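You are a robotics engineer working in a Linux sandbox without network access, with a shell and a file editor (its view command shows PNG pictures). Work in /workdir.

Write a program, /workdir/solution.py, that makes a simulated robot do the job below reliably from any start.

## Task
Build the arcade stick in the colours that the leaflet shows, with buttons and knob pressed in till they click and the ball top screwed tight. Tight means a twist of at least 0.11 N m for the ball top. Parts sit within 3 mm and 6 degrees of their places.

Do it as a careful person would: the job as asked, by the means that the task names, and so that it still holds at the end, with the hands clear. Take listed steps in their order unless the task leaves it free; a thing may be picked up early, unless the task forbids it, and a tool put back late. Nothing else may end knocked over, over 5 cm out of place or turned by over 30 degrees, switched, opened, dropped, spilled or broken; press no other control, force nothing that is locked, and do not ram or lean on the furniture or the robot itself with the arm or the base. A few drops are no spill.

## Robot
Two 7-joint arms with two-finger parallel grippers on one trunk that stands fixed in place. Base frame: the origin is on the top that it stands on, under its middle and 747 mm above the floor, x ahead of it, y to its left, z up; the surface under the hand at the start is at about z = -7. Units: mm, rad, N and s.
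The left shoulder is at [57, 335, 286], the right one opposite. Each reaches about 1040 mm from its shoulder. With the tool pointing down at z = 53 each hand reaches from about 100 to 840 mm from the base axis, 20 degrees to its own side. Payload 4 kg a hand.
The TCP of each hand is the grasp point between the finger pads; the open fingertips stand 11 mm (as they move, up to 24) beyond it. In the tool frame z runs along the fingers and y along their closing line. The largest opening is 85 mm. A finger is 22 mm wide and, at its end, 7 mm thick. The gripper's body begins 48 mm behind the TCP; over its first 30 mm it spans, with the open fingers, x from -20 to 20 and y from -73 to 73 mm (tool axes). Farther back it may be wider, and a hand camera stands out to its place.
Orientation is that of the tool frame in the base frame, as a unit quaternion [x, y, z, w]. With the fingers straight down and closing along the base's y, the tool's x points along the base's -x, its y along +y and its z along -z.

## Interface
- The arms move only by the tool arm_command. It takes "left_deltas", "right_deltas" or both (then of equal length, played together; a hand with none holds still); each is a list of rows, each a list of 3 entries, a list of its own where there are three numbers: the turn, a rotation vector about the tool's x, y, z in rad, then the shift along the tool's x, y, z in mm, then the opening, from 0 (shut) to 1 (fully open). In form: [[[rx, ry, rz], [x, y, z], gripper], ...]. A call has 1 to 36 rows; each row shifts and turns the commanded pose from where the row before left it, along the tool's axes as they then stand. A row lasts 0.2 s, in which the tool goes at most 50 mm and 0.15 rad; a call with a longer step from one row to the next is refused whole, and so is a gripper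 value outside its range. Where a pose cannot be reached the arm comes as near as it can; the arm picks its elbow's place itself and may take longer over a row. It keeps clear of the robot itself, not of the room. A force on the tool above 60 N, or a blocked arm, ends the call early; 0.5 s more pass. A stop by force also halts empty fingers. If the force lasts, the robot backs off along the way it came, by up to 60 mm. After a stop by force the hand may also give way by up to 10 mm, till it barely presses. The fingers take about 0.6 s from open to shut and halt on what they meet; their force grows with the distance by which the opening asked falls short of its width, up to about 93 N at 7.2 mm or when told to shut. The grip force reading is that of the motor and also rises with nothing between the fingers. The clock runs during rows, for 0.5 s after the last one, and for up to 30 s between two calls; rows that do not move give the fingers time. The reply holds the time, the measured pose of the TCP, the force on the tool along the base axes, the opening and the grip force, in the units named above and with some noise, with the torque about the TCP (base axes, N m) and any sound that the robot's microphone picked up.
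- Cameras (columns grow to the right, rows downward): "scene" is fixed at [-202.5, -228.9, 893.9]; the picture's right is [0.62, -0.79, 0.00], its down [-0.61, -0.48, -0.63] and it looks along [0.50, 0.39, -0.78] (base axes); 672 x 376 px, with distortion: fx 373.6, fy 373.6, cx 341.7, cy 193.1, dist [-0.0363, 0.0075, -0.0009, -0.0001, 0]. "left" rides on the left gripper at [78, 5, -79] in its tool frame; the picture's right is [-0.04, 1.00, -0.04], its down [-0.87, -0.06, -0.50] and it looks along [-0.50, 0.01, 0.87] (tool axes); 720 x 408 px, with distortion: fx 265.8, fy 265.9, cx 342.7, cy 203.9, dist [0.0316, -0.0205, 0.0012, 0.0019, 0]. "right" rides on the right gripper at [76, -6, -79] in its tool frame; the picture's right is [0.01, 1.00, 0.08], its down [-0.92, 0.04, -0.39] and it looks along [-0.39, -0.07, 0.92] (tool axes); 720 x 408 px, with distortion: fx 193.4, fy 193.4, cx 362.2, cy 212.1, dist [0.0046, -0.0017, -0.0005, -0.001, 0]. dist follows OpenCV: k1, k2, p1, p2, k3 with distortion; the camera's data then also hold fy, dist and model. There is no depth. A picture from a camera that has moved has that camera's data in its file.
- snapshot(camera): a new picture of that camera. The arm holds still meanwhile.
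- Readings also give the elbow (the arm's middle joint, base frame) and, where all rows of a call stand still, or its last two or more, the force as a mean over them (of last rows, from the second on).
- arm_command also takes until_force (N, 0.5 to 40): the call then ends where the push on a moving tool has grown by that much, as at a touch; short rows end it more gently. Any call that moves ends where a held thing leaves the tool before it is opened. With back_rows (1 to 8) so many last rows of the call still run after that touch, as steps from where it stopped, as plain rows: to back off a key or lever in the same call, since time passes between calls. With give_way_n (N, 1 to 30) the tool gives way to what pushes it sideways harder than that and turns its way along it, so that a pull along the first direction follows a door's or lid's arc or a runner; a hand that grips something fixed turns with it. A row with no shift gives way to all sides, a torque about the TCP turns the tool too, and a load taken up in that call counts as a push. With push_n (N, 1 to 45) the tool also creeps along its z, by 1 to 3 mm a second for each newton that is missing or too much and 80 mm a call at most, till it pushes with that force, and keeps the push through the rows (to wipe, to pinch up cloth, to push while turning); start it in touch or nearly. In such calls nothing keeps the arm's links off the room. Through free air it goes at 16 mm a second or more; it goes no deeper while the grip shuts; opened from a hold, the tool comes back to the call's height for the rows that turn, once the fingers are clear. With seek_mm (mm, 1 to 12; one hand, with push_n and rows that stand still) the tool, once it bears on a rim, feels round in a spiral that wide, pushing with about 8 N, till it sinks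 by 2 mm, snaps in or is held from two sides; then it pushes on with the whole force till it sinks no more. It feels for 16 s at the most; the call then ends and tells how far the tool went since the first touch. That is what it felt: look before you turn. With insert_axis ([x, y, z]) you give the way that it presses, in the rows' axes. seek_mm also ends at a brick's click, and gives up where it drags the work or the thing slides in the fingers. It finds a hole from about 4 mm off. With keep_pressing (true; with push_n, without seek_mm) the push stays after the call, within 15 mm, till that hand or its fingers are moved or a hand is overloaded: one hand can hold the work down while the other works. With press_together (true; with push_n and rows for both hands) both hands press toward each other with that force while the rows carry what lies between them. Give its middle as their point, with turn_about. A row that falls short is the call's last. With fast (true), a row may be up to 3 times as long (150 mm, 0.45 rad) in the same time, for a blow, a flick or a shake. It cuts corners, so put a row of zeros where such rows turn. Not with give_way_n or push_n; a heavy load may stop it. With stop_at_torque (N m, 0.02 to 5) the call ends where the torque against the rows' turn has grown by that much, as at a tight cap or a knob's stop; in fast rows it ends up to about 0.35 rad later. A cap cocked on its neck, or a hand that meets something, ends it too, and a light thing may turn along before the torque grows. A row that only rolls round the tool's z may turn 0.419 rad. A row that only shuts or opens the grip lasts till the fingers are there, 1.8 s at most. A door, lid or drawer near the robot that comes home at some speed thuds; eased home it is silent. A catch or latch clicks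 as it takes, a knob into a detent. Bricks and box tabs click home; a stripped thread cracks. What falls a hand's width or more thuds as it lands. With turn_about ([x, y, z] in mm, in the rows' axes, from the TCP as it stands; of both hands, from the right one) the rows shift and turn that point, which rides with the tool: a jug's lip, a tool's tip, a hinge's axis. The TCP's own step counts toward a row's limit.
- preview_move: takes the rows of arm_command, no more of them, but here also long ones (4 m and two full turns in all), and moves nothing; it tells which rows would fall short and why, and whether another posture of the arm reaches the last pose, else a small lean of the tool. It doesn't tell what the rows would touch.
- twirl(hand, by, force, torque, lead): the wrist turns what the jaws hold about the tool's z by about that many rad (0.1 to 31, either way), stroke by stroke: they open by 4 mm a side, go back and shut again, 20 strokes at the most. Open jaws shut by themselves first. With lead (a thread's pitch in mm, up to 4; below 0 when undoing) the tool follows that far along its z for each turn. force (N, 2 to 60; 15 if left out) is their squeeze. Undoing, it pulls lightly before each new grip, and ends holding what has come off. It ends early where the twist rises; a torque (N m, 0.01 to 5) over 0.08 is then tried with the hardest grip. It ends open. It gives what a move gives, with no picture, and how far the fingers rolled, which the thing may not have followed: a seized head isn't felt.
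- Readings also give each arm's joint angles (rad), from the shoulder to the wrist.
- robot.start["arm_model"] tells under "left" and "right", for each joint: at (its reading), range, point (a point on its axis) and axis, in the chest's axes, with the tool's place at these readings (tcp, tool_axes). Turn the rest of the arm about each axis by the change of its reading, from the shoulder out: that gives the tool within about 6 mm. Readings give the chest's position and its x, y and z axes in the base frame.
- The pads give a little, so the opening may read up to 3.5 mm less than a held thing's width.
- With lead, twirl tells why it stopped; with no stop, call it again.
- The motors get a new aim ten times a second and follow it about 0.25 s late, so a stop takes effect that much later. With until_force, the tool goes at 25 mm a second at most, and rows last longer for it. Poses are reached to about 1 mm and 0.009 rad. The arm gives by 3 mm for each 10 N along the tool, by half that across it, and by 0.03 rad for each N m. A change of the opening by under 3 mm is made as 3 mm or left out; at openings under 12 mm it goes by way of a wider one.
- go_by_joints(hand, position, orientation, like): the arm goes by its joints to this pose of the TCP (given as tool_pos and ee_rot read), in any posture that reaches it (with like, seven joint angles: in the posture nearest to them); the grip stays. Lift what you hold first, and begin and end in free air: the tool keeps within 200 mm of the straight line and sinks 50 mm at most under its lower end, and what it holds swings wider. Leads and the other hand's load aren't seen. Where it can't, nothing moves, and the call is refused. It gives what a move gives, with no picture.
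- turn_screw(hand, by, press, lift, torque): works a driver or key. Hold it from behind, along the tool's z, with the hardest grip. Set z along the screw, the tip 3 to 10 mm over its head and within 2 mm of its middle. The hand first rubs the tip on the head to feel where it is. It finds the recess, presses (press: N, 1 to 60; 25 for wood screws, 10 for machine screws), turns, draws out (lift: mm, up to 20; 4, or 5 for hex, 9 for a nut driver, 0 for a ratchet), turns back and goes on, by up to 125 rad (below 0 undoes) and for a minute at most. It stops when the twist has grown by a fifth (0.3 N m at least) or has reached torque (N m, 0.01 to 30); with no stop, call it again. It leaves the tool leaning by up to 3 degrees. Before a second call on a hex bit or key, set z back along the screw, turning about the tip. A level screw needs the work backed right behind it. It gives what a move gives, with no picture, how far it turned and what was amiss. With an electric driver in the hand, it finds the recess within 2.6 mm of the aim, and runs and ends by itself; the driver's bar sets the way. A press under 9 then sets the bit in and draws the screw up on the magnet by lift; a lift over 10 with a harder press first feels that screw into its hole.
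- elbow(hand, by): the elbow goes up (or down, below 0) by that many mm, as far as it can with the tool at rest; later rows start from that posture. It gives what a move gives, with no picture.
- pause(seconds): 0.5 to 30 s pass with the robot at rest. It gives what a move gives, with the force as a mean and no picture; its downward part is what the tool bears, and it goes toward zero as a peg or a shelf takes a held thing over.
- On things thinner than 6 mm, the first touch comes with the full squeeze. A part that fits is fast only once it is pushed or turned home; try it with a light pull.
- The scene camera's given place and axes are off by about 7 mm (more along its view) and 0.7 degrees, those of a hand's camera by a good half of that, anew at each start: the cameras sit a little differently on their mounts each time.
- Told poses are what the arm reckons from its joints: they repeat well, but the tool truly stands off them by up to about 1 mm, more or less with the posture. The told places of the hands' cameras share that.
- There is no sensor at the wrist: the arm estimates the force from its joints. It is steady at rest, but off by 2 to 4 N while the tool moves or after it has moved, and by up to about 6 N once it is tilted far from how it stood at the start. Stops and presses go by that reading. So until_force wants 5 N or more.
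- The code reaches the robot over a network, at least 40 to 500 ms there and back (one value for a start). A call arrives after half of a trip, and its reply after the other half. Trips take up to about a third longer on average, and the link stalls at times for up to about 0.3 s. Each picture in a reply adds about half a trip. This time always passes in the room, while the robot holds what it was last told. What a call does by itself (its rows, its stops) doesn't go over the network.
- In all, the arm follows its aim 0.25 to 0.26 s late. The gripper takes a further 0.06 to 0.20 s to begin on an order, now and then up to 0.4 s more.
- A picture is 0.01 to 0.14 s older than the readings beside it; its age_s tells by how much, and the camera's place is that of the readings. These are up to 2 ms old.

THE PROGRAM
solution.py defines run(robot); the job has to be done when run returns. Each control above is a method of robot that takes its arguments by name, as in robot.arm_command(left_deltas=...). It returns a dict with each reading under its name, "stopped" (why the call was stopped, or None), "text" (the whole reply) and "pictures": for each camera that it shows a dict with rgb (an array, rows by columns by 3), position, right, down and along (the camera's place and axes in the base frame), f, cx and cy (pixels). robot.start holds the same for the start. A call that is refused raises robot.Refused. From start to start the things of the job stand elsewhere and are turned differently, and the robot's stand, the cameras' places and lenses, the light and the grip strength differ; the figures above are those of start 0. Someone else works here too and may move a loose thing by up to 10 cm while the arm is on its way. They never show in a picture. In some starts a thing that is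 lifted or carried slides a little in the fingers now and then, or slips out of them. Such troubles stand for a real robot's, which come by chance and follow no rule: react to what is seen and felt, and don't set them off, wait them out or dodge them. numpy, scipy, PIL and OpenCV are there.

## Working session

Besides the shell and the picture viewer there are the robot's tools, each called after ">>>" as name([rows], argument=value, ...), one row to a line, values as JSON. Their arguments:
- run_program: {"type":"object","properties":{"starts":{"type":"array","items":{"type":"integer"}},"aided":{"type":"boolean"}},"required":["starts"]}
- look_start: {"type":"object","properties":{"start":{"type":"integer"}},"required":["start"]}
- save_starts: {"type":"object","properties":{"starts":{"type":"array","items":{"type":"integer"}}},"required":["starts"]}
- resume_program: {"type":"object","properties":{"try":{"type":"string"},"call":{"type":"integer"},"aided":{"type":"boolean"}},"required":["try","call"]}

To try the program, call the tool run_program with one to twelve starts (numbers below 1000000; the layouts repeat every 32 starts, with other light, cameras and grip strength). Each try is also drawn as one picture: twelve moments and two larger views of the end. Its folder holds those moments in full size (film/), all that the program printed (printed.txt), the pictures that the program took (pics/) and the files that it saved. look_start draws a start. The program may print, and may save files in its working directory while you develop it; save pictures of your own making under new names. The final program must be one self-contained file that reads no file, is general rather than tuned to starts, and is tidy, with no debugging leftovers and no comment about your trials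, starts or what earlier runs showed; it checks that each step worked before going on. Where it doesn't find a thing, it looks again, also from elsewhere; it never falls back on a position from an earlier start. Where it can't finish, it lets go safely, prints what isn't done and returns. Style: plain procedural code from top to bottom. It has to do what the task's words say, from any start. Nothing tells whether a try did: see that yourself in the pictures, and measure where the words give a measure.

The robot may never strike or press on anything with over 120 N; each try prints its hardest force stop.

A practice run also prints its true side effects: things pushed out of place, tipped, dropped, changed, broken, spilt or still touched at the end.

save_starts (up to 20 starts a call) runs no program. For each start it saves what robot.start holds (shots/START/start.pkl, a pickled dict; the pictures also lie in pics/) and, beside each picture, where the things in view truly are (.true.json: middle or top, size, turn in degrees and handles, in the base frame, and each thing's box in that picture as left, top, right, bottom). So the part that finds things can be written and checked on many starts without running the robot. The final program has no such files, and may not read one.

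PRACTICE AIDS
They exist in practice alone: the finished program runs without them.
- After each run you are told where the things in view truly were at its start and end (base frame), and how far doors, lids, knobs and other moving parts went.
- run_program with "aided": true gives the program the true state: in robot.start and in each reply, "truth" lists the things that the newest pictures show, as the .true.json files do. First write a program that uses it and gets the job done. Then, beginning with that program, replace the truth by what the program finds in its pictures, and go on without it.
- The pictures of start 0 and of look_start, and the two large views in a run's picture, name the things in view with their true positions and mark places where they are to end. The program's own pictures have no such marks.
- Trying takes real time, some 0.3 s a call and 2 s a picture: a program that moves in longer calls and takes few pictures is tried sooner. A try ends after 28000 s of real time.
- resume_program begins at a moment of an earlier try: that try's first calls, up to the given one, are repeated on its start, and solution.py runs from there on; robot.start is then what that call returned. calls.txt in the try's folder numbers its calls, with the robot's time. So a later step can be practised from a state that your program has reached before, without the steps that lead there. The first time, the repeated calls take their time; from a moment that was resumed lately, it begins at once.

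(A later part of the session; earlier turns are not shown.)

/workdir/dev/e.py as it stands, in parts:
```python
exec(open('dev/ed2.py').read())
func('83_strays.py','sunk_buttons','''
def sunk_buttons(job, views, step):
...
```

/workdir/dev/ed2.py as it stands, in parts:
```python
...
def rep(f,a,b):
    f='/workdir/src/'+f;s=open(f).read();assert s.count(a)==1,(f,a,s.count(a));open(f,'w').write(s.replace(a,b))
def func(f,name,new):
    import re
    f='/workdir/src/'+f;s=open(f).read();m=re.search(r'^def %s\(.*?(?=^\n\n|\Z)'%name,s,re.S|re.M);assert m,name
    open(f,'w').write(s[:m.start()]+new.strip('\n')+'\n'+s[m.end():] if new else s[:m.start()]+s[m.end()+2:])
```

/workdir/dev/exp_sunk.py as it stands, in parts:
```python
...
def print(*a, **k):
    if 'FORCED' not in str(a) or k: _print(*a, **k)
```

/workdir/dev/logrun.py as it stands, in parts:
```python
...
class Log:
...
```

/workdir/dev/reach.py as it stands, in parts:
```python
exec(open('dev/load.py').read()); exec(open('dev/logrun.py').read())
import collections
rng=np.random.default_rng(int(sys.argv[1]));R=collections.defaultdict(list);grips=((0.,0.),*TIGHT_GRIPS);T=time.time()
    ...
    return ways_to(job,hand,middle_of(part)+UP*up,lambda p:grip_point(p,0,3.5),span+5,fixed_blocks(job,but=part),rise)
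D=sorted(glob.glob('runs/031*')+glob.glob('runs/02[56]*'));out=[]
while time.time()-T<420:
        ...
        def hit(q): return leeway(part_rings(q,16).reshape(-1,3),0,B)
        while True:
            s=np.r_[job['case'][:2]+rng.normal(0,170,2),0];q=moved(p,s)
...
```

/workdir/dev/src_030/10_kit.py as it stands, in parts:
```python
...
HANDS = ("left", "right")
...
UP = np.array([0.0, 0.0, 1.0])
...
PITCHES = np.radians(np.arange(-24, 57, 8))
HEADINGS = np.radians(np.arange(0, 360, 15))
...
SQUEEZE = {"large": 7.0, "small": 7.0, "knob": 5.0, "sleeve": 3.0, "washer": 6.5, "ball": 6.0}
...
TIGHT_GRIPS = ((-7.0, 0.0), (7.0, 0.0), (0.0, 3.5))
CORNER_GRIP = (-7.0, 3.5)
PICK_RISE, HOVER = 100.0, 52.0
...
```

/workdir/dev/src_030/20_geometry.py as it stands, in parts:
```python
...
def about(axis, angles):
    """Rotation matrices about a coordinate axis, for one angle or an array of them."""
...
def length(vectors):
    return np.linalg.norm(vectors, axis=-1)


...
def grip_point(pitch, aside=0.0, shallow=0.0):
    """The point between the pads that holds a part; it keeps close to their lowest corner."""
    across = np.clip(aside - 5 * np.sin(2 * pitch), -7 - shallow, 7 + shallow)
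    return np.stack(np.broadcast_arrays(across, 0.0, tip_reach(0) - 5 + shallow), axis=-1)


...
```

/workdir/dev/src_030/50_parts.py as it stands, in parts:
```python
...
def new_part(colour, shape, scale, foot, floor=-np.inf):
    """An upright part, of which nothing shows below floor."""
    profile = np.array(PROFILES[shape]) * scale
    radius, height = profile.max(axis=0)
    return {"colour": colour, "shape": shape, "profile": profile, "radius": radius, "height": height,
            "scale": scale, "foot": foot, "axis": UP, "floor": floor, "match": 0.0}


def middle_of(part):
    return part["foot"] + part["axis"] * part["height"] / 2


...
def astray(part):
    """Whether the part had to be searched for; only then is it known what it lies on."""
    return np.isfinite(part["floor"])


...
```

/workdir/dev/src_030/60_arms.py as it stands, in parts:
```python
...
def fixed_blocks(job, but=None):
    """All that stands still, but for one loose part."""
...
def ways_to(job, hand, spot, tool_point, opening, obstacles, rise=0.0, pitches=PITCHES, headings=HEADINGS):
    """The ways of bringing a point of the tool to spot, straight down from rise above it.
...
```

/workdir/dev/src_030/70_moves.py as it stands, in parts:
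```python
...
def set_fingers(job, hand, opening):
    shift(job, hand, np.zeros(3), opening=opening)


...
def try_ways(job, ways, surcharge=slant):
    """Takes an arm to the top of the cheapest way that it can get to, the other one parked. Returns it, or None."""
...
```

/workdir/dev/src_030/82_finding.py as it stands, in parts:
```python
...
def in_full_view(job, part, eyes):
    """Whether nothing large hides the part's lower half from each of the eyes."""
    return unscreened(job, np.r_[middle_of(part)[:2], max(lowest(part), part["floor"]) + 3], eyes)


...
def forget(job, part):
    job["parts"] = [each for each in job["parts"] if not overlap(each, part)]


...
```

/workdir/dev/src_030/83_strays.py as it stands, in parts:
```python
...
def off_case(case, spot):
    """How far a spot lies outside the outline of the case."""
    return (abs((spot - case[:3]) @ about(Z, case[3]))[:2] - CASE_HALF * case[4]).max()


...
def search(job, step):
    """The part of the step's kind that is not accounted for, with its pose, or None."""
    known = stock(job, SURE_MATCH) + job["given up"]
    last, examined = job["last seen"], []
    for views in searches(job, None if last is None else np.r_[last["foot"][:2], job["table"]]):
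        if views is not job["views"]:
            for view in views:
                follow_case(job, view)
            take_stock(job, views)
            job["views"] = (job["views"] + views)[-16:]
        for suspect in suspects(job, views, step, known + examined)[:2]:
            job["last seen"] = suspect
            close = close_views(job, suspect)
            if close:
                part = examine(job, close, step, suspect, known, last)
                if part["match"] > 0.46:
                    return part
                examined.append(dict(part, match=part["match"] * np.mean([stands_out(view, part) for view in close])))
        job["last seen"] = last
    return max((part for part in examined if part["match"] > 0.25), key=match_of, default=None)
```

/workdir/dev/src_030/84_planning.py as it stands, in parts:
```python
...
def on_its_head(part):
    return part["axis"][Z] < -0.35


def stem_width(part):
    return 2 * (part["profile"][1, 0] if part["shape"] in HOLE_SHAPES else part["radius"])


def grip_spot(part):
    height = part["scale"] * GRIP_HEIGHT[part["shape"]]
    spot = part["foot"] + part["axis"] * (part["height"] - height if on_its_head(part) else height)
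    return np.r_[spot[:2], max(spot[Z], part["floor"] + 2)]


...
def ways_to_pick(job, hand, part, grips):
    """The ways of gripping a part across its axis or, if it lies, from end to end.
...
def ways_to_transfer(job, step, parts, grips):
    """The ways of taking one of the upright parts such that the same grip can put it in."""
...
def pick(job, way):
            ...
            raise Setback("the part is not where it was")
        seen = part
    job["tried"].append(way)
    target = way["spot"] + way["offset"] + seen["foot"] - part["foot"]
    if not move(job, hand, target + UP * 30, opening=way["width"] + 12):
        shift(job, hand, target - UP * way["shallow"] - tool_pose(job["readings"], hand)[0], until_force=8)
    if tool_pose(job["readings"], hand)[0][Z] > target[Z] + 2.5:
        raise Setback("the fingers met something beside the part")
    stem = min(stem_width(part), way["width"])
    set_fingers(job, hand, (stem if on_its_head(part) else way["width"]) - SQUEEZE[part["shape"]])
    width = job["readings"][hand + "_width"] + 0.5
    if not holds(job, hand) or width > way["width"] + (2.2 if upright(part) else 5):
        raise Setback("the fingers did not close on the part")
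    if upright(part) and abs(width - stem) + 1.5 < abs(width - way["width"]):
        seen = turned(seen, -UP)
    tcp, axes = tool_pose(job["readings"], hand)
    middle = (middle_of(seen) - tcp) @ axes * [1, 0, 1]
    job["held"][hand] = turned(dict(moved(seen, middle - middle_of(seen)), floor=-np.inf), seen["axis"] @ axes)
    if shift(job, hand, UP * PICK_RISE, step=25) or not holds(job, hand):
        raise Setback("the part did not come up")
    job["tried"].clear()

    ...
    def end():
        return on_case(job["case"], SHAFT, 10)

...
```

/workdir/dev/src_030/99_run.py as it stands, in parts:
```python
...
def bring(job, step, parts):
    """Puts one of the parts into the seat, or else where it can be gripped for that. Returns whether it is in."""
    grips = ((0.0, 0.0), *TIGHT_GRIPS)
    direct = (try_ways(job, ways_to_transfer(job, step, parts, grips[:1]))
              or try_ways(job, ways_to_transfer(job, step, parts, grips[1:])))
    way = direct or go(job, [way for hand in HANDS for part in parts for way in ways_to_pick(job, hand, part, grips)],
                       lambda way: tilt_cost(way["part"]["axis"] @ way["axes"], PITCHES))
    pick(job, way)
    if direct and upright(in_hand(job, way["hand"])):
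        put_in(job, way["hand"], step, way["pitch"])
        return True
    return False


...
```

```bash
cd /workdir; cat src/10_kit.py src/60_arms.py src/82_finding.py
```

```text
"""Builds the arcade stick as its leaflet shows it.

Lengths are in mm, angles in rad, and places in the base frame unless a name says otherwise.
The kit's measures are nominal: its true scale is measured on the case.
"""
import cv2
import numpy as np
from scipy.optimize import least_squares, linear_sum_assignment, minimize
from scipy.signal import fftconvolve
from scipy.spatial import ConvexHull
from scipy.spatial.transform import Rotation

HANDS = ("left", "right")
X, Y, Z = 0, 1, 2
UP = np.array([0.0, 0.0, 1.0])

# The robot.
SHOULDERS = {"left": np.array([60, 330, 285.9]), "right": np.array([60, -330, 285.9])}
JOINT_SIGNS = {"left": np.array([-1, 1, 1, 1, 1, 1, 1]), "right": np.array([1, 1, -1, 1, -1, 1, -1])}
JOINT_LOW = np.array([-3.05, -2.19, -3.05, 0.2, -3.05, -2.04, -2.7])
JOINT_HIGH = np.array([3.05, 2.19, 3.05, 2.53, 3.05, 2.04, 2.7])
UPPER_ARM, FOREARM, WRIST_TO_TCP = 420.8, 314.4, 309.5
FULL_OPENING, FINGER_HALF_WIDTH = 85.0, 11.0
SIGHT_LINE = np.array([-0.24, 0.0, 0.97])
SWIVELS = (0.0, -0.5, 0.5, -1.0, 1.0)
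PITCHES = np.radians(np.arange(-24, 57, 8))
HEADINGS = np.radians(np.arange(0, 360, 15))

# The case in its own frame: from the middle of the panel, x to the player's right, y away from the player.
CASE_HALF = np.array([145.5, 98.0])
CASE_HEIGHT = 50.0
PANEL_THICKNESS = 2.4
HOLES = np.array([[-62.5 + 35 * i, 67] for i in range(6)]
                 + [[-4.5 + 37 * i, y - drop] for drop in (0, 39) for i, y in enumerate((1, 15, 15, 9))])
HOLE_SHAPES = ["small"] * 6 + ["large"] * 8
HOLE_RADII = np.array([12.0] * 6 + [14.9] * 8)
POST = np.array([-114.7, 67.0])
SHAFT = np.array([-92.5, -19.0])
BARE_SPOT = np.array([-45.0, -62.0])
POST_HEIGHT, SHAFT_HEIGHT, COLLAR_RADIUS = 13.0, 41.0, 11.0

# Every loose part is round. Its profile lists (radius, height) from the foot up.
PROFILES = {
    "large": [(14.3, 0), (14.5, 20), (16.5, 20), (16.5, 21.5), (15.5, 23), (12.5, 23), (12.5, 26.5), (6, 28)],
    "small": [(11, 0), (11.6, 17), (13.5, 17), (13.5, 18.3), (12.5, 19.5), (9.2, 19.5), (9.2, 23), (5, 24)],
    "knob": [(11, 0), (11, 17), (10, 18)],
    "sleeve": [(6.7, 0), (6.7, 29)],
    "washer": [(19, 0), (19, 2)],
    "ball": [(17.5 * np.sin(a), 16 - 17.5 * np.cos(a)) for a in np.linspace(0.417, 3.1, 16)],
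}
LYING_TILT = {"large": 84, "small": 83, "knob": 90, "sleeve": 90, "washer": 0, "ball": 0}
HUES = {"red": 3, "orange": 24, "yellow": 49, "green": 131, "blue": 217, "pink": 335}
COLOURS = {"large": ["red", "yellow", "green", "blue"], "small": ["orange", "black"], "knob": ["grey"],
           "sleeve": ["black"], "washer": ["black"], "ball": ["pink"]}
# Where each is gripped above its foot, and by how much less than its width the fingers are told to open.
GRIP_HEIGHT = {"large": 20.7, "small": 18.6, "knob": 11.0, "sleeve": 20.0, "washer": 1.5, "ball": 15.0}
SQUEEZE = {"large": 7.0, "small": 7.0, "knob": 5.0, "sleeve": 3.0, "washer": 6.5, "ball": 6.0}
# The height of its foot over the panel: where it meets its seat, where it is surely led, and where it is let go.
ENTRY = {"large": (0, -4, -12), "small": (0, -4, -10.5), "knob": (13, 10, 4), "sleeve": (41, 26, 2),
         "washer": (41, 24, 5), "ball": (41, 38.3, 34)}
# The height of its foot over the panel when it rests in its seat, and when it is home.
LOOSE = {"large": -19.0, "small": -16.0, "knob": 3.0, "sleeve": 0.0, "washer": 0.0, "ball": 35.5}
HOME = {"large": -20.0, "small": -17.0, "knob": 2.0, "sleeve": 0.0, "washer": 0.0, "ball": 31.0}
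# Grips for tight places: how far beside the usual point of the pads, and how much nearer to their ends.
TIGHT_GRIPS = ((-7.0, 0.0), (7.0, 0.0), (0.0, 3.5))
CORNER_GRIP = (-7.0, 3.5)
PICK_RISE, HOVER = 100.0, 52.0
PROOF_TWIST = 0.35
SURE_MATCH = 0.6
RACK_HEIGHT, WASHER_PERCH = 8.0, 20.0

# The leaflet, from its lower edge under the drawing "from above": to the reader's right and up the board.
LEAFLET_LEAN = np.radians(29.5)
LEAFLET_SPAN = (-332.0, 118.0)
DRAWING_MIDDLE = np.array([0.0, 51.5])
DRAWING_SCALE = 0.365


class Setback(Exception):
    """A step did not go as meant."""


# ---------------------------------------------------------------- where the arms can go

def arm_frames(hand, joints):
    """The elbow, the wrist, the TCP and the tool's axes for an array of joint angles."""
    q = np.moveaxis(joints * JOINT_SIGNS[hand], -1, 0)
    upper = about(Z, q[0]) @ about(Y, q[1])
    fore = upper @ about(Z, q[2]) @ about(Y, q[3])
    axes = fore @ about(Z, q[4]) @ about(Y, q[5]) @ about(Z, q[6] + np.pi)
    elbow = SHOULDERS[hand] + UPPER_ARM * upper[..., Z]
    wrist = elbow + FOREARM * fore[..., Z]
    return elbow, wrist, wrist + WRIST_TO_TCP * axes[..., Z], axes


def solve_joints(hand, tcp, axes, swivel):
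    """Joint angles for an array of tool poses, with the third joint at swivel; out of range where out of reach."""
    x, y, z = np.moveaxis(tcp - WRIST_TO_TCP * axes[..., Z] - SHOULDERS[hand], -1, 0)
    stretch = (x * x + y * y + z * z - UPPER_ARM ** 2 - FOREARM ** 2) / (2 * UPPER_ARM * FOREARM)
    bend = np.arccos(np.clip(stretch, -1, 1))
    out, aside = FOREARM * np.sin(bend) * np.cos(swivel), FOREARM * np.sin(bend) * np.sin(swivel)
    spare = np.sqrt(np.maximum(x * x + y * y - aside ** 2, 0))
    swing = wrap(np.arctan2(y, x) - np.arctan2(aside, spare))
    lean = np.arctan2(spare, z) - np.arctan2(out, UPPER_ARM + FOREARM * np.cos(bend))
    rest = (about(Z, swing) @ about(Y, lean) @ about(Z, swivel) @ about(Y, bend)).swapaxes(-1, -2) @ axes
    twist, nod = np.arctan2(rest[..., Y, Z], rest[..., X, Z]), np.arccos(np.clip(rest[..., Z, Z], -1, 1))
    flipped = abs(twist) > 2
    twist, nod = np.where(flipped, wrap(twist + np.pi), twist), np.where(flipped, -nod, nod)
    rest = (about(Z, twist) @ about(Y, nod)).swapaxes(-1, -2) @ rest
    roll = np.arctan2(-rest[..., Y, X], -rest[..., X, X])
    return np.stack([swing, lean, swivel + 0 * x, bend * (spare > 0), twist, nod, roll], axis=-1) * JOINT_SIGNS[hand]


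def strain(joints):
    """A cost that grows as joints near their ends, and is infinite at them."""
    room = np.minimum(joints - JOINT_LOW, JOINT_HIGH - joints)
    return np.where(room.min(axis=-1) > 0.06, 8 * (np.maximum(0.4 - room, 0) ** 2).sum(axis=-1), np.inf)


def arm_points(hand, joints, opening, held=None):
    """Points along the arm and all over the hand and the part it holds, and how thick the robot is around each."""
    elbow, wrist, tcp, axes = arm_frames(hand, joints)
    limbs = np.concatenate([np.linspace((SHOULDERS[hand] + elbow) / 2, elbow, 3, endpoint=False, axis=-2),
                            np.linspace(elbow, wrist, 5, endpoint=False, axis=-2),
                            np.linspace(wrist, tcp - 150 * axes[..., Z], 4, axis=-2)], axis=-2)
    cameras = [((62, 105), (-22, 22), (-110, -68)), ((45, 75), (-45, 45), (-185, -142))]
    local = [grid(*(np.linspace(*span, int(np.ptp(span) / 30) + 2) for span in box)).reshape(-1, 3)
             for box in gripper_boxes(opening) + cameras]
    local = np.vstack(local + ([] if held is None else list(part_rings(held, 6))))
    points = np.concatenate([limbs, tcp[..., None, :] + local @ axes.swapaxes(-1, -2)], axis=-2)
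    return points, np.r_[np.full(limbs.shape[-2], 48.0), np.zeros(len(local))]


def block(middle, half, radius=0.0, axes=np.eye(3), berth=12.0):
    """An obstacle: a box grown sideways by radius, from which the robot would rather stay berth away."""
    return {"middle": np.array(middle, float), "half": np.array(half, float), "radius": radius, "axes": axes,
            "berth": berth}


def column(foot, radius, height, berth=12.0):
    return block(foot + UP * height / 2, UP * height / 2, radius, berth=berth)


def leeway(points, thickness, obstacles):
    """How much of each obstacle's berth a set of points leaves: 1 if all of it, below 0 if they touch."""
    shares = []
    for obstacle in obstacles:
        x, y, z = np.moveaxis(abs((points - obstacle["middle"]) @ obstacle["axes"]) - obstacle["half"], -1, 0)
        aside = np.where((x > 0) & (y > 0), np.hypot(x, y), np.maximum(x, y)) - obstacle["radius"]
        shares.append((np.maximum(aside, z) - thickness).min(axis=-1) / obstacle["berth"])
    return np.minimum(np.stack(shares, axis=-1), 1)


def trunk_blocks():
    """The arms' pedestals and the fixed camera's mast."""
    blocks = [column(np.zeros(3), 48, 80, 20), block([-18, 0, 98], [92, 25, 18], berth=20),
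              block([-100, 0, 500], [0, 0, 420], 18, about(Y, -0.245), 40)]
    for shoulder in SHOULDERS.values():
        blocks += [column(shoulder * [1, 1, 0], 47, 330, 25), block(shoulder * [1, 1, 0], [55, 55, 6])]
    return blocks


def room_blocks(job, spot=np.zeros(3)):
    """The table, the leaflet, and all that may stand in line with the leaflet or behind it, but not at spot."""
    leaflet, table = job["leaflet"], block(UP * (job["table"] - 500), [3000, 3000, 500], berth=4)
    if leaflet is None:
        return [table]
    level = about(Z, leaflet[3])
    board = level @ about(Y, LEAFLET_LEAN)
    middle = on_leaflet(leaflet, np.array([[np.mean(LEAFLET_SPAN), 165]]))[0]
    behind = max(120, (spot - middle) @ board[:, X] + 60)
    return [table,
            block(middle + board[:, X] * 60, [60, np.ptp(LEAFLET_SPAN) / 2 + 20, 190], axes=board, berth=30),
            block(middle + board[:, X] * (500 + behind), [500, 3000, 500], axes=board, berth=160),
            block(leaflet[:3] + level[:, X] * 700, [500, 3000, 3000], axes=level, berth=90)]


def case_blocks(case, built):
    """The case and all that stands on its panel."""
    scale = case[4]
    standing = [(HOLES[place], HOLE_RADII[place] + 1.5, 8) for place in range(len(HOLES)) if place in built]
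    standing += [(POST, 11, 20) if "knob" in built else (POST, 6, POST_HEIGHT),
                 (SHAFT, 18, 70) if "ball" in built else (SHAFT, 9, SHAFT_HEIGHT)]
    body = block(on_case(case, [0, 0], -25), (np.r_[CASE_HALF + 3, 25]) * scale, axes=about(Z, case[3]), berth=6)
    return [body] + [column(on_case(case, spot), radius * scale, height * scale) for spot, radius, height in standing]


def fixed_blocks(job, but=None):
    """All that stands still, but for one loose part."""
    blocks = trunk_blocks() + (room_blocks(job) if but is None else room_blocks(job, but["foot"]))
    if job["case"] is not None:
        blocks += case_blocks(job["case"], job["built"])
    things = distinct(job["parts"]) + ([job["last seen"]] if job["last seen"] else [])
    things = [part for part in things if but is None or not overlap(part, but)]
    return blocks + [block(middle_of(part), UP * part["height"] / 2, part["radius"]) for part in things]


def off_area(job, spots):
    """How far spots lie outside the work area, beyond which other people's things may stand."""
    return (spots[..., :2] @ job["area"][:, :2].T + job["area"][:, 2]).max(axis=-1)


def arm_blocks(hand, joints):
    """An arm as obstacles; the last is its hand."""
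    points, thickness = arm_points(hand, joints, 0)
    tcp, axes = arm_frames(hand, joints)[2:]
    return ([block(point, UP * 60, 70, berth=50) for point in points[thickness > 0]]
            + [block(tcp + axes @ [30, 0, -80], [75, 75, 105], axes=axes, berth=50)])


def other(hand):
    return HANDS[hand == "left"]


def nearer_hand(spot):
    return HANDS[int(spot[Y] < 0)]


def bearing(hand, spot):
    """The heading in which a spot lies from the arm's shoulder."""
    return np.arctan2(spot[Y] - SHOULDERS[hand][Y], spot[X] - SHOULDERS[hand][X])


def joints_of(job, hand):
    return np.array(job["readings"][hand + "_joint angles"])


def ways_to(job, hand, spot, tool_point, opening, obstacles, rise=0.0, pitches=PITCHES, headings=HEADINGS):
    """The ways of bringing a point of the tool to spot, straight down from rise above it.

    tool_point gives that point for a pitch. Each way has a cost, the joint angles at its top, and the
    offset of the TCP from the spot.
    """
    pitch, heading = grid(pitches, headings).reshape(-1, 2).T
    axes = tool_axes(heading, pitch)
    tcp = spot - (axes @ tool_point(pitch)[..., None])[..., 0]
    low, top = (np.array([solve_joints(hand, tcp + UP * lift, axes, swivel) for swivel in SWIVELS])
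                for lift in (0, rise))
    costs = strain(low) + strain(top) + 20 * (np.maximum(abs(top - low) - 0.4, 0) ** 2).sum(axis=-1)
    costs += low ** 2 @ [0, 0, 0.4, 0, 0.1, 0, 0.02] + 0.05 * abs(top - joints_of(job, hand)).max(axis=-1)
    costs += np.maximum(off_area(job, np.array([tcp, tcp - WRIST_TO_TCP * axes[..., Z]])).max(axis=0) - 80, 0) / 50
    usable = np.flatnonzero(np.isfinite(costs.min(axis=0)))
    costs, low, top = (values[costs.argmin(axis=0)[usable], usable] for values in (costs, low, top))
    idle_arm = column(SHOULDERS[other(hand)] - UP * 60, 80, 500, 25)
    room = np.minimum(*(leeway(*arm_points(hand, joints, opening), obstacles + [idle_arm]) for joints in (low, top)))
    costs += 2 * ((1 - room) ** 2).sum(axis=-1) + 0.5 * (hand != job["working"])
    return [{"hand": hand, "cost": costs[i], "joints": top[i], "pitch": pitch[way], "heading": heading[way],
             "axes": axes[way], "offset": tcp[way] - spot} for i, way in enumerate(usable) if room[i].min() > 0]


def slant(way):
    """The cost of not coming straight down; it is higher with the camera underneath."""
    return max(3 * way["pitch"], -7 * way["pitch"])


def route(job, hand, goal):
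    """Postures through which the arm gets to the goal's joint angles as clear of everything as it can, if any."""
    start = joints_of(job, hand)
    obstacles = fixed_blocks(job) + arm_blocks(other(hand), joints_of(job, other(hand)))

    def room(joints):
        return leeway(*arm_points(hand, joints, job["opening"][hand], job["held"][hand]), obstacles)

    def raised(joints, lift):
        tcp, axes = arm_frames(hand, joints)[2:]
        return solve_joints(hand, tcp + UP * lift, axes, (joints * JOINT_SIGNS[hand])[2])

    def drawn_in(joints, lean, bend):
        return np.r_[joints[0], np.array([lean, 0, bend, 0, min(np.pi - lean - bend, 1.9)]) * JOINT_SIGNS[hand][1:6], 0]

    middle = (start + goal) / 2
    detours = [[]] + [[raised(middle, lift)] for lift in (50, 120)]
    detours += [[raised(start, lift), raised(goal, lift)] for lift in (60, 150)]
    for lean, bend in ((0.35, 1.5), (0.1, 1.7), (0.5, 0.9), (-0.45, 1.9)):
        detours += [[drawn_in(joints, lean, bend) for joints in stops]
                    for stops in ([middle], [start], [goal], [start, goal])]
    detours += [job["trail"][hand][-1:-count:-1] for count in (2, 3, 4)]
    wanted = 0.8 * room(np.array([start, goal])).min(axis=0)
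    best_lack, best = np.inf, []
    for detour in detours:
        stops = [start] + detour + [goal]
        if all(np.isfinite(strain(joints)) for joints in detour):
            path = np.vstack([np.linspace(a, b, int(abs(b - a).max() / 0.05) + 2) for a, b in zip(stops, stops[1:])])
            left = room(path).min(axis=0)
            lack = (wanted - left).max() if (left > np.minimum(2 * wanted, 0.3 * wanted)).all() else np.inf
            if lack < best_lack:
                best_lack, best = lack, stops
            if lack <= 0:
                break
    return [joints for a, b in zip(best, best[1:]) for joints in np.linspace(a, b, int(abs(b - a)[0] / 1.3) + 2)[1:]]


def unscreened(job, spots, eyes):
    """Whether nothing large stands between each spot and its eye."""
    screens = trunk_blocks() + room_blocks(job)[1:2] + case_blocks(job["case"], job["built"])[:1]
    return leeway(np.linspace(spots, eyes, 40, axis=1)[:, 1:], 1, screens).min(axis=1) > 0


def in_full_view(job, part, eyes):
    """Whether nothing large hides the part's lower half from each of the eyes."""
    return unscreened(job, np.r_[middle_of(part)[:2], max(lowest(part), part["floor"]) + 3], eyes)


def view_quality(job, view, spots):
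    """How steeply the view looks down on each spot; 0 where it does not show it."""
    pixels = project(view, spots[:, None] + 20 * circle(8) @ np.eye(2, 3))
    shown = (in_sight(view, pixels).mean(axis=1) > 0.8) & unscreened(job, spots, view["eye"])
    return shown * unit(view["eye"] - spots)[:, Z]


def confirm_part(part, views, racks):
    """The part as several views together show it; near a rack, their parallax tells whether it stands on that."""
    fits = [fit_part(view, part, 8) for view in views]
    feet, matches = np.array([fit["foot"] for fit in fits]), np.array([fit["match"] for fit in fits])
    rays = np.array([view["eye"] for view in views]) - feet
    weights = np.maximum(matches, 0.01) ** 4
    options = []
    for rise, doubt in [(0, 0)] + [(RACK_HEIGHT, 2)] * any(25 < length(rack - part["foot"]) < 120 for rack in racks):
        raised = feet + rise * rays / rays[:, Z:]
        foot = np.average(raised, axis=0, weights=weights)
        options.append((np.average(length(raised - foot) ** 2, weights=weights) + doubt, foot))
    spread, foot = min(options, key=lambda option: option[0])
    return dict(part, foot=foot, match=(np.sort(matches)[-3:].sum() + 0.15) / (min(len(fits), 3) + 0.3) - spread / 100)


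def things_in(job, views):
    """Spots where something stands, each with the view that found it, the best views of it, and how doubtful it is."""
    things = []
    for view in views:
        spots = likely_spots(view, job["table"] + 17)
        qualities = np.array([view_quality(job, each, spots) for each in views]) if len(spots) else np.zeros((0, 0))
        for spot, quality in zip(spots, qualities.T):
            best_views = [views[index] for index in np.argsort(-quality)[:4] if quality[index] > 0.5]
            if any(view is each for each in best_views[:2]):
                doubt = max(0.9 - quality.max(), 0) / 2 + max(length(spot - job["case"][:3]) - 500, 0) / 1000
                things.append((spot, view, best_views, doubt))
    return things


def find_parts(job, views):
    """All that looks like a part of the kit in these views; one thing may pass for several shapes.

    The washer is sought first: it perches on a rack, on which other parts may stand too.
    """
    scale, things, found = job["case"][4], things_in(job, views), []
    for shape in sorted(PROFILES, key=lambda shape: shape != "washer"):
        height, fits = job["table"] + WASHER_PERCH * scale * (shape == "washer"), []
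        for spot, view, best_views, doubt in things:
            part = fit_part(view, new_part(None, shape, scale, np.r_[spot[:2], height]), 14)
            if part["match"] > 0.4:
                alone = min(stands_out(view, part) / 0.6, 1)
                part = confirm_part(part, best_views, job["racks"])
                fits.append(dict(part, match=alone * part["match"] - doubt))
        found += [part for part in distinct(fits) if part["match"] > 0.3]
        if shape == "washer":
            job["racks"] += [part["foot"] for part in found if part["match"] > SURE_MATCH]
    return found


def take_stock(job, views):
    """Replaces what is known of the loose parts wherever the views show the table well."""
    def well_shown(part):
        return any(view_quality(job, view, middle_of(part)[None])[0] > 0.8 for view in views)

    kept = [part for part in job["parts"] if not well_shown(part)]
    job["parts"] = kept + [part for part in find_parts(job, views) if not any(overlap(part, old) for old in kept)]


def forget(job, part):
    job["parts"] = [each for each in job["parts"] if not overlap(each, part)]


def kind(item):
    return item["colour"], item["shape"]


def stock(job, least=0.45):
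    """The parts that match at least so well, once the things seen are shared out among the steps still to do."""
    kinds = [kind(step) for step in job["steps"] if step["place"] not in job["built"]]
    guises = [{kind(part): part for part in job["parts"] if overlap(part, thing)} for thing in distinct(job["parts"])]
    matches = np.array([[guise[each]["match"] if each in guise else 0 for guise in guises] for each in kinds])
    rows, columns = linear_sum_assignment(np.maximum(matches - 0.45, 0), maximize=True)
    return [guises[j][kinds[i]] for i, j in zip(rows, columns) if matches[i, j] > least]
```

```bash
cd /workdir; sed -i "s#D=sorted(glob.glob('runs/031\*')+glob.glob('runs/02\[56\]\*'))#D=sorted(d for d in glob.glob('runs/031*') if os.path.isdir(d))#; s#while True:#for _t in range(300):#; s#<420#<200#; s#^import collections#import collections,os#" dev/reach.py; (timeout 400 python3 dev/reach.py 0 & timeout 400 python3 dev/reach.py 1; wait) 2>&1 | tail -20
```

```text
case 196 [0.66 0.71 0.72]
leaf 57 [0.91 0.93 0.93]
ped 25 [1. 1. 1.]
trunk 19 [0.68 0.79 0.79]
leaf 61 [0.85 0.87 0.87]
case 209 [0.73 0.78 0.78]
ped 37 [0.97 0.97 0.97]
trunk 14 [0.57 0.64 0.64]
```

```bash
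cd /workdir; cat > dev/t1.py <<'E'
exec(open('dev/load.py').read()); exec(open('dev/logrun.py').read())
import collections
out=pickle.load(open('dev/unreach0.pkl','rb'))+pickle.load(open('dev/unreach1.pkl','rb'))
C=collections.Counter()
for d,job,q,n,b,c in out:
    case=job['case'];l=(middle_of(q)-case[:3])@about(Z,case[3]);ax=q['axis']@about(Z,case[3])
    side=('+x' if l[0]>0 else '-x') if abs(l[0])-145>abs(l[1])-98 else ('+y' if l[1]>0 else '-y')
    C[(n,q['shape'],'up' if abs(ax[2])>.9 else 'lying')]+=1
    if n=='case': C[('side',side)]+=1
for k in sorted(C): print(k,C[k])
E
python3 dev/t1.py; cat src/70_moves.py; grep -n "def gripper_boxes" -A14 src/20_geometry.py;  grep -n "def grip_point" -A22 src/20_geometry.py
```

```text
('case', np.str_('ball'), 'up') 4
('case', np.str_('knob'), 'lying') 29
('case', np.str_('knob'), 'up') 7
('case', np.str_('large'), 'lying') 14
('case', np.str_('large'), 'up') 1
('case', np.str_('sleeve'), 'lying') 16
('case', np.str_('sleeve'), 'up') 9
('case', np.str_('small'), 'lying') 37
('case', np.str_('small'), 'up') 6
('leaf', np.str_('ball'), 'up') 1
('leaf', np.str_('knob'), 'lying') 1
('leaf', np.str_('large'), 'lying') 6
('leaf', np.str_('large'), 'up') 2
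('leaf', np.str_('small'), 'lying') 3
('leaf', np.str_('small'), 'up') 1
('ped', np.str_('large'), 'lying') 1
('side', '+x') 25
('side', '+y') 43
('side', '-x') 20
('side', '-y') 35
('trunk', np.str_('ball'), 'up') 1
('trunk', np.str_('large'), 'lying') 1
('trunk', np.str_('sleeve'), 'lying') 3
('trunk', np.str_('sleeve'), 'up') 2
('trunk', np.str_('small'), 'lying') 4
('trunk', np.str_('small'), 'up') 1
# ---------------------------------------------------------------- moving and looking

def take_reply(job, hand, reply):
    """Notes the readings; after a stop, later rows start from where the tool and its fingers got."""
    job["readings"] = reply
    job["heard"] += str(reply.get("heard") or "")
    if reply["stopped"]:
        job["aim"][hand] = tool_pose(reply, hand)
        if "left the tool" in reply["stopped"]:
            job["opening"][hand] = min(reply[hand + "_width"], FULL_OPENING)
    return reply["stopped"]


def move(job, hand, target, opening=None, step=40.0, **options):
    """Moves the TCP straight to target. Returns why the arm stopped early, or None."""
    position, axes = job["aim"][hand]
    job["aim"][hand] = (target, axes)
    if opening is not None:
        job["opening"][hand] = opening
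    count = min(int(length(target - position) / step) + 1, 36)
    row = [[0, 0, 0], ((target - position) @ axes / count).tolist(), job["opening"][hand] / FULL_OPENING]
    return take_reply(job, hand, job["robot"].arm_command(**{hand + "_deltas": [row] * count}, **options))


def shift(job, hand, by, **options):
    return move(job, hand, job["aim"][hand][0] + by, **options)


def set_fingers(job, hand, opening):
    shift(job, hand, np.zeros(3), opening=opening)


def feel_down(job, hand):
    """Pushes down lightly and feels round until what bears on a rim slips past it."""
    shift(job, hand, np.zeros(3), push_n=7, seek_mm=3, insert_axis=(-UP @ job["aim"][hand][1]).tolist())


def roll(job, hand, angle):
    """Turns the tool about its own z."""
    position, axes = job["aim"][hand]
    job["aim"][hand] = (position, axes @ about(Z, angle))
    count = int(abs(angle) / 0.25) + 1
    row = [[0, 0, float(angle) / count], [0, 0, 0], job["opening"][hand] / FULL_OPENING]
    take_reply(job, hand, job["robot"].arm_command(**{hand + "_deltas": [row] * count}))


def take_posture(job, hand, joints):
    """Moves the arm straight to these joint angles. Returns whether the robot would do it."""
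    tcp, axes = arm_frames(hand, joints)[2:]
    try:
        reply = job["robot"].go_by_joints(hand=hand, position=tcp.tolist(), like=joints.tolist(),
                                          orientation=Rotation.from_matrix(axes).as_quat().tolist())
    except job["robot"].Refused:
        return False
    job["aim"][hand] = (tcp, axes)
    if take_reply(job, hand, reply):
        raise Setback(f"the {hand} arm stopped on its way: {reply['stopped']}")
    return True


def travel(job, hand, goal):
    """Takes the arm through free air to the goal's joint angles. Returns whether there was a way."""
    stops = route(job, hand, goal)
    for joints in stops:
        job["trail"][hand].append(joints_of(job, hand))
        if not take_posture(job, hand, joints):
            job["trail"][hand].pop()
            return False
    return len(stops) > 0


def park(job, hand):
    """Draws the arm in and up, turned away from the work. Out of a tight spot it goes back the way it came."""
    outward = np.sign(SHOULDERS[hand][Y])
    swings = outward * np.radians([90, 110, 70, 130, 150, 50, 165])
    joints = np.array([[swing, 0.05, 0, 1.65, 0, np.pi - 1.7, 0] for swing in swings]) * JOINT_SIGNS[hand]
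    room = leeway(*arm_points(hand, joints, FULL_OPENING), room_blocks(job)).min(axis=-1)
    way_back = job["trail"][hand][-3:]
    while not any(travel(job, hand, goal) for goal in joints[np.argsort(-room, kind="stable")]):
        if not way_back or not take_posture(job, hand, way_back.pop()):
            raise Setback(f"the {hand} arm cannot get out of the way")


def try_ways(job, ways, surcharge=slant):
    """Takes an arm to the top of the cheapest way that it can get to, the other one parked. Returns it, or None."""
    ways = sorted(ways, key=lambda way: way["cost"] + surcharge(way))
    while ways:
        hand, goal = ways[0]["hand"], ways[0]["joints"]
        if job["working"] != hand:
            park(job, other(hand))
            job["working"] = hand
        if travel(job, hand, goal):
            return ways[0]
        ways = [way for way in ways if way["hand"] != hand or abs(way["joints"] - goal)[:4].max() > 0.2]
    return None


def go(job, ways, surcharge=slant):
    way = try_ways(job, ways, surcharge)
    if way is None:
        raise Setback("no arm can get there")
    return way


def look(job, hand):
    """A new view from the hand's camera."""
    picture = job["robot"].snapshot(camera=hand)["pictures"][hand]
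    return trimmed(make_view(picture, job["readings"], hand), job["trims"][hand])


def look_at(job, hand, target, distance, heading, pitch=0.15):
    """A view of the target from about this distance and side, in a list that is empty if the arm cannot get there."""
    focus = job["eyes"][hand] + distance * SIGHT_LINE
    ways = ways_to(job, hand, target, lambda _: focus, FULL_OPENING, fixed_blocks(job))
    way = try_ways(job, ways, lambda way: 3 * (way["pitch"] - pitch) ** 2 + 0.3 * wrap(way["heading"] - heading) ** 2)
    return [look(job, hand)] if way else []


def look_near(job, target, distance, turn, pitch):
    """Like look_at, with the working arm if it can; turn counts from where the target lies for the arm."""
    for hand in (job["working"], other(job["working"])):
        views = look_at(job, hand, target, distance, bearing(hand, target) + turn, pitch)
        if views:
            return views
    return []


65:def gripper_boxes(opening):
66-    """The fingers, their links and the gripper's body as (x range, y range, z range) in the tool frame."""
67-    half, tip = opening / 2, tip_reach(opening)
68-    boxes = []
69-    for side in (-1, 1):
70-        boxes += [((-11, 11), (side * half, side * (half + 7.5)), (tip - 8, tip)),
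71-                  ((-11, 11), (side * half, side * (half + 13)), (tip - 38, tip - 8)),
72-                  ((-19, 19), (side * (half - 4), side * (half + 32)), (-50, tip - 38))]
73-    return boxes + [((-20, 20), (-73, 73), (-90, -45)), ((-38, 38), (-42, 42), (-145, -58))]
74-
75-
76-def make_view(picture, readings, hand):
77-    """A picture with what is needed to measure in it; hand is None for the fixed camera.
78-
79-    In its slopes a change of colour weighs more than one of brightness, which may be a mere shadow.
54:def grip_point(pitch, aside=0.0, shallow=0.0):
55-    """The point between the pads that holds a part; it keeps close to their lowest corner."""
56-    across = np.clip(aside - 5 * np.sin(2 * pitch), -7 - shallow, 7 + shallow)
57-    return np.stack(np.broadcast_arrays(across, 0.0, tip_reach(0) - 5 + shallow), axis=-1)
58-
59-
60-def touch_point(pitch):
61-    """The point of the shut fingertips that meets a level face first."""
62-    return np.stack(np.broadcast_arrays(-FINGER_HALF_WIDTH * np.sign(pitch), 0.0, tip_reach(0)), axis=-1)
63-
64-
65-def gripper_boxes(opening):
66-    """The fingers, their links and the gripper's body as (x range, y range, z range) in the tool frame."""
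67-    half, tip = opening / 2, tip_reach(opening)
68-    boxes = []
69-    for side in (-1, 1):
70-        boxes += [((-11, 11), (side * half, side * (half + 7.5)), (tip - 8, tip)),
71-                  ((-11, 11), (side * half, side * (half + 13)), (tip - 38, tip - 8)),
72-                  ((-19, 19), (side * (half - 4), side * (half + 32)), (-50, tip - 38))]
73-    return boxes + [((-20, 20), (-73, 73), (-90, -45)), ((-38, 38), (-42, 42), (-145, -58))]
74-
75-
76-def make_view(picture, readings, hand):
```

```bash
cd /workdir; cat > dev/t1.py <<'E'
exec(open('dev/load.py').read()); exec(open('dev/logrun.py').read())
import collections
out=pickle.load(open('dev/unreach0.pkl','rb'))+pickle.load(open('dev/unreach1.pkl','rb'))
R=collections.defaultdict(list)
def grab(job,hand,part,grips,up=0,rise=PICK_RISE,extra=5):
    span=np.hypot(2*part['radius'],part['height']) if abs(part['axis'][2])<.97 else 2*part['radius']
    return any(ways_to(job,hand,middle_of(part)+UP*up,lambda p:grip_point(p,*g),span+extra,fixed_blocks(job,but=part),rise,PITCHES,HEADINGS+job['case'][3]) for g in grips)
G0=((0,0),*TIGHT_GRIPS);G1=((-7,3.5),(7,3.5))
rest=[]
for d,job,q,n,b,c in out:
    a=any(grab(job,h,q,G0) for h in HANDS)
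    b=any(ways_to_pick(job,h,q,G1) for h in HANDS)
    c=a or b or any(grab(job,h,q,G1) for h in HANDS)
    j2=dict(job,parts=[])
    e=c or any(grab(j2,h,q,G0+G1) for h in HANDS)
    R[n,str(q['shape'])].append((a,b,c,e))
    if not c: rest.append((d,job,q,n))
for k in sorted(R): print(k,len(R[k]),np.mean(R[k],axis=0))
pickle.dump(rest,open('dev/unreach2.pkl','wb'))
E
python3 dev/t1.py
```

```text
('case', 'ball') 4 [0.   0.   0.   0.25]
('case', 'knob') 36 [0.58 0.28 0.86 0.86]
('case', 'large') 15 [0.33 0.27 0.4  0.47]
('case', 'sleeve') 25 [0.24 0.04 0.48 0.52]
('case', 'small') 43 [0.58 0.21 0.58 0.67]
('leaf', 'ball') 1 [0. 0. 0. 0.]
('leaf', 'knob') 1 [1. 1. 1. 1.]
('leaf', 'large') 8 [0. 0. 0. 0.]
('leaf', 'small') 4 [0.25 0.25 0.25 0.25]
('ped', 'large') 1 [0. 0. 0. 0.]
('trunk', 'ball') 1 [0. 0. 0. 0.]
('trunk', 'large') 1 [1. 0. 1. 1.]
('trunk', 'sleeve') 5 [0.  0.6 0.6 0.6]
('trunk', 'small') 5 [0.  0.2 0.2 0.2]
```

```bash
cd /workdir; cat dev/exp_drop.py; cat dev/ed2.py; cat dev/build.sh
```

```text
_put_in = put_in; _DROPPED = set(); LIMIT = 2900
DROP_AT = globals().get('DROP_AT', (4, 'knob', 8, 'sleeve', 'washer', 'ball'))
def put_in(job, hand, step, pitch):
    if step['place'] in DROP_AT and step['place'] not in _DROPPED:
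        _DROPPED.add(step['place']); rng = np.random.default_rng(int(abs(job['case'][0]) * 1000) + len(_DROPPED))
        ways = ways_to_place(job, hand, in_hand(job, hand), step, pitches=[pitch])
        if ways:
            goal = min(ways, key=lambda w: w['cost'])['joints']
            for _ in range(30):
                f = min(rng.uniform(0.05, 1.35), 1); q = joints_of(job, hand) * (1 - f) + goal * f
                if f == 1 or step['shape'] not in ('small', 'knob') or length((on_case(job['case'], HOLES[6:]) - arm_frames(hand, q)[2])[:, :2]).min() > 90: break
            travel(job, hand, q)
            d = unit((arm_frames(hand, goal)[2] - job['aim'][hand][0]) * [1, 1, 0]) * 24 if f < .9 else np.r_[rng.normal(0, 3, 2), 0]
            o = job['opening'][hand]; shift(job, hand, d, opening=job['readings'][hand + '_width'] + 4, step=12.1); set_fingers(job, hand, o)
            raise Setback('FORCED DROP')
    return _put_in(job, hand, step, pitch)
_print = print
def print(*a, **k):
    if 'FORCED' not in str(a) or k: _print(*a, **k)
import os;os.chdir('/workdir')
def rep(f,a,b):
    f='/workdir/src/'+f;s=open(f).read();assert s.count(a)==1,(f,a,s.count(a));open(f,'w').write(s.replace(a,b))
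def func(f,name,new):
    import re
    f='/workdir/src/'+f;s=open(f).read();m=re.search(r'^def %s\(.*?(?=^\n\n|\Z)'%name,s,re.S|re.M);assert m,name
    open(f,'w').write(s[:m.start()]+new.strip('\n')+'\n'+s[m.end():] if new else s[:m.start()]+s[m.end()+2:])
#!/bin/bash
# build.sh [final]
cd /workdir
cat src/[0-9]*.py > solution.py
if [ "$1" != final ]; then echo "TRACED = '$(cat dev/traced.txt | tr '\n' ' ')'" >> solution.py; cat dev/tail.py >> solution.py; [ -n "$1" ] && cat $1 >> solution.py; fi
python3 -m pyflakes solution.py 2>/dev/null | head; python3 -c "import ast;ast.parse(open('solution.py').read())"; wc -l solution.py
```

```bash
cd /workdir; cat > dev/t2.py <<'E'
exec(open('dev/ed2.py').read())
func('84_planning.py','ways_to_pick','''
def holds_on(job, part):
    """Where a part can be gripped: a spot, its greatest and least width there, the hand's headings, and a cost.

    It is gripped across its axis or, if it lies, from end to end. Failing that, it has to turn as the fingers shut.
    """
    width, height, steepness = 2 * part["radius"], part["height"], abs(part["axis"][Z])
    across = np.arctan2(part["axis"][Y], part["axis"][X]) + np.array([0, np.pi])
    askew, any_heading = np.add.outer(across, np.radians([-18, 0, 18])).ravel(), HEADINGS + job["case"][3]
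    headings = np.r_[across, any_heading] if steepness > 0.97 or part["shape"] == "ball" else across
    found = [(grip_spot(part), width, stem_width(part) if on_its_head(part) else width, headings, 0)]
    if steepness < 0.3 and part["shape"] != "ball":
        found += [(part["foot"] + 11 * part["axis"], width, width, askew, 0),
                  (middle_of(part), height, height, askew + np.pi / 2, 0)]
    if steepness < 0.97 and part["shape"] != "ball":
        found.append((middle_of(part), np.hypot(width, height) - 6, min(stem_width(part), height), any_heading, 30))
    return found


def ways_to_pick(job, hand, part, grips):
    """The ways of gripping a part. Those are dearer in which the camera does not see it, and those that have failed.

    A stray washer is too thin for the ends of the pads: it takes the corners of slanting fingers.
    """
    def surcharge(way, sighted):
        failed = [tried["axes"][:, Y] for tried in job["tried"] if length(way["spot"] - tried["spot"]) < 15]
        return 2 * (not sighted) + 6 * sum(abs(way["axes"][:, Y] @ line) > 0.98 for line in failed)

    flat = part["shape"] == "washer" and astray(part)
    grips, pitches = ([CORNER_GRIP], PITCHES[PITCHES > 0.6]) if flat else (grips, PITCHES)
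    ways, blocks = [], fixed_blocks(job, but=part)
    for (spot, width, least, headings, cost), grip in [(hold, grip) for hold in holds_on(job, part) for grip in grips]:
        for way in ways_to(job, hand, spot, lambda pitch: grip_point(pitch, *grip), width + 12, blocks, PICK_RISE,
                           pitches, headings):
            ways.append(dict(way, part=part, spot=spot, width=width, least=least, shallow=grip[1],
                             cost=way["cost"] + cost + any(grip) + 20 * all(grip)))
    eyes = np.reshape([way["spot"] + way["offset"] + way["axes"] @ job["eyes"][hand] for way in ways], (-1, 3))
    return [dict(way, sighted=sighted, cost=way["cost"] + surcharge(way, sighted))
            for way, sighted in zip(ways, in_full_view(job, part, eyes + UP * PICK_RISE))]
''')
rep('84_planning.py','''    stem = min(stem_width(part), way["width"])
    set_fingers(job, hand, (stem if on_its_head(part) else way["width"]) - SQUEEZE[part["shape"]])
''','''    set_fingers(job, hand, way["least"] - SQUEEZE[part["shape"]])
''')
rep('84_planning.py','abs(width - stem) + 1.5','abs(width - stem_width(part)) + 1.5')
rep('99_run.py','''    grips = ((0.0, 0.0), *TIGHT_GRIPS)
    direct = (try_ways(job, ways_to_transfer(job, step, parts, grips[:1]))
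              or try_ways(job, ways_to_transfer(job, step, parts, grips[1:])))
''','''    grips = (PLAIN_GRIP, *TIGHT_GRIPS, CORNER_GRIP)
    direct = (try_ways(job, ways_to_transfer(job, step, parts, [PLAIN_GRIP]))
              or try_ways(job, ways_to_transfer(job, step, parts, TIGHT_GRIPS)))
''')
rep('10_kit.py','''# Grips for tight places: how far beside the usual point of the pads, and how much nearer to their ends.
''','''# Grips: how far beside the usual point of the pads, and how much nearer to their ends.
PLAIN_GRIP = (0.0, 0.0)
''')
rep('83_strays.py','''                if part["match"] > 0.46:
                    return part
''','''                if part["match"] > 0.46:
                    forget(job, part)
                    return part
''')
E
python3 dev/t2.py; grep -n "def upright" -A8 src/*.py; grep -n "def astray" -A5 src/*.py; dev/build.sh; awk 'length>120' src/*.py
cat > dev/t1.py <<'E'
exec(open('dev/load.py').read()); exec(open('dev/logrun.py').read())
import collections
out=pickle.load(open('dev/unreach0.pkl','rb'))+pickle.load(open('dev/unreach1.pkl','rb'))
R=collections.defaultdict(list);T=time.time()
for d,job,q,n,b,c in out:
    R[n,str(q['shape'])].append(any(ways_to_pick(job,h,q,(PLAIN_GRIP,*TIGHT_GRIPS,CORNER_GRIP)) for h in HANDS))
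for k in sorted(R): print(k,len(R[k]),np.mean(R[k],axis=0))
print((time.time()-T)/len(out))
E
python3 dev/t1.py; grep -n "no arm can" -B12 runs/031_start377/log.txt | cut -c1-260 | head -30
```

```text
src/50_parts.py:23:def upright(part):
src/50_parts.py-24-    return part["axis"][Z] > 0.97
src/50_parts.py-25-
src/50_parts.py-26-
src/50_parts.py-27-def astray(part):
src/50_parts.py-28-    """Whether the part had to be searched for; only then is it known what it lies on."""
src/50_parts.py-29-    return np.isfinite(part["floor"])
src/50_parts.py-30-
src/50_parts.py-31-
src/50_parts.py:27:def astray(part):
src/50_parts.py-28-    """Whether the part had to be searched for; only then is it known what it lies on."""
src/50_parts.py-29-    return np.isfinite(part["floor"])
src/50_parts.py-30-
src/50_parts.py-31-
src/50_parts.py-32-def square_to(direction):
1923 solution.py
('case', 'ball') 4 0.0
('case', 'knob') 36 0.8333333333333334
('case', 'large') 15 0.4
('case', 'sleeve') 25 0.48
('case', 'small') 43 0.5581395348837209
('leaf', 'ball') 1 0.0
('leaf', 'knob') 1 1.0
('leaf', 'large') 8 0.0
('leaf', 'small') 4 0.25
('ped', 'large') 1 0.0
('trunk', 'ball') 1 0.0
('trunk', 'large') 1 1.0
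('trunk', 'sleeve') 5 0.6
('trunk', 'small') 5 0.0
1.902770767211914
964-      #627 snap right
965-      #628 go_by r  [254.5, -40.8, 324.2] F [0.1, 0.1, -0.8] w 85.3 T -0.12 t 1706.3  
966-      #629 go_by r  [133.5, 258.6, 41.5] F [-1.7, -1.4, 0.9] w 85.3 T -0.21 t 1713.6  
967-      #630 snap right
968-    < close_views [view, view, view, view]
969-    > examine [view, view, view, view] {place=12 colour=yellow shape=large} <yellow large [ 89.77 270.12 -3.13] 0.72> list5[<yellow large [103.06 -65.5  -5.13] 0.63>, <red large [652.2 238.  -5.13] 0.90>, <black sleeve [292.62 -62.79 -5.13] 0.83>] <yellow 
970-      > fit_pose [view, view, view, view] <yellow large [ 89.77 270.12 -3.13] 0.72> [0. 0. 0.]
971-      JUDGED 0.85
972-      < fit_pose <yellow large [ 94.96 281.79  8.38] 0.88 tilt 84 az -130>
973-    < examine <yellow large [ 94.96 281.79  8.38] 0.85 tilt 84 az -130>
974-  < search <yellow large [ 94.96 281.79  8.38] 0.85 tilt 84 az -130>
975-  > bring {place=12 colour=yellow shape=large} [<yellow large [ 94.96 281.79  8.38] 0.85 tilt 84 az -130>]
976:    !! bring Setback('no arm can get there')
--
1160-    < follow_case False
1161-    > follow_case view
1162-    < follow_case True
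1163-    > follow_case view
1164-    < follow_case True
1165-    > follow_case view
1166-    < follow_case True
1167-    > take_stock list10
1168-    > suspects list10 {place=12 colour=yellow shape=large} list7[<yellow large [ 89.29 270.09 -5.13] 0.80>, <red large [652.2 238.  -5.13] 0.90>, <black sleeve [292.62 -62.79 -5.13] 0.83>]
1169-    < suspects []
1170-  < search <yellow large [106.23 -59.68  3.27] 0.31 tilt 135 az -130>
1171-  > bring {place=12 colour=yellow shape=large} [<yellow large [106.23 -59.68  3.27] 0.31 tilt 135 az -130>]
1172:    !! bring Setback('no arm can get there')
```

```bash
cd /workdir; cat > dev/t2.py <<'E'
exec(open('dev/ed2.py').read())
rep('84_planning.py','way["least"] - SQUEEZE[part["shape"]])','max(way["least"] - SQUEEZE[part["shape"]], 0))')
E
python3 dev/t2.py; dev/build.sh
cat > dev/t1.py <<'E'
exec(open('dev/load.py').read()); exec(open('dev/logrun.py').read())
g=Log('031_start377');job=g.job(974);job['last seen']=None
p=new_part('yellow','large',job['case'][4],np.array([94.96,281.79,8.38]),job['table'])
t,a=np.radians([84,-130]);p['axis']=np.array([np.sin(t)*np.cos(a),np.sin(t)*np.sin(a),np.cos(t)])
print(job['case'],middle_of(p),off_case(job['case'],middle_of(p)))
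for h in HANDS:
    W=ways_to_pick(job,h,p,(PLAIN_GRIP,*TIGHT_GRIPS,CORNER_GRIP));W.sort(key=lambda w:w['cost'])
    print(h,len(W),[(round(w['cost'],1),round(np.degrees(w['pitch'])),round(np.degrees(w['heading'])),round(w['width'])) for w in W[:6]])
E
python3 dev/t1.py
```

```text
1923 solution.py
[391.62 304.76  43.69   3.1    0.98] [ 86.22 271.37   9.81] 161.88120893857493
left 1 [(np.float64(55.2), 56, 463, 36)]
right 2 [(np.float64(36.9), -24, 268, 36), (np.float64(55.9), -24, 268, 36)]
```

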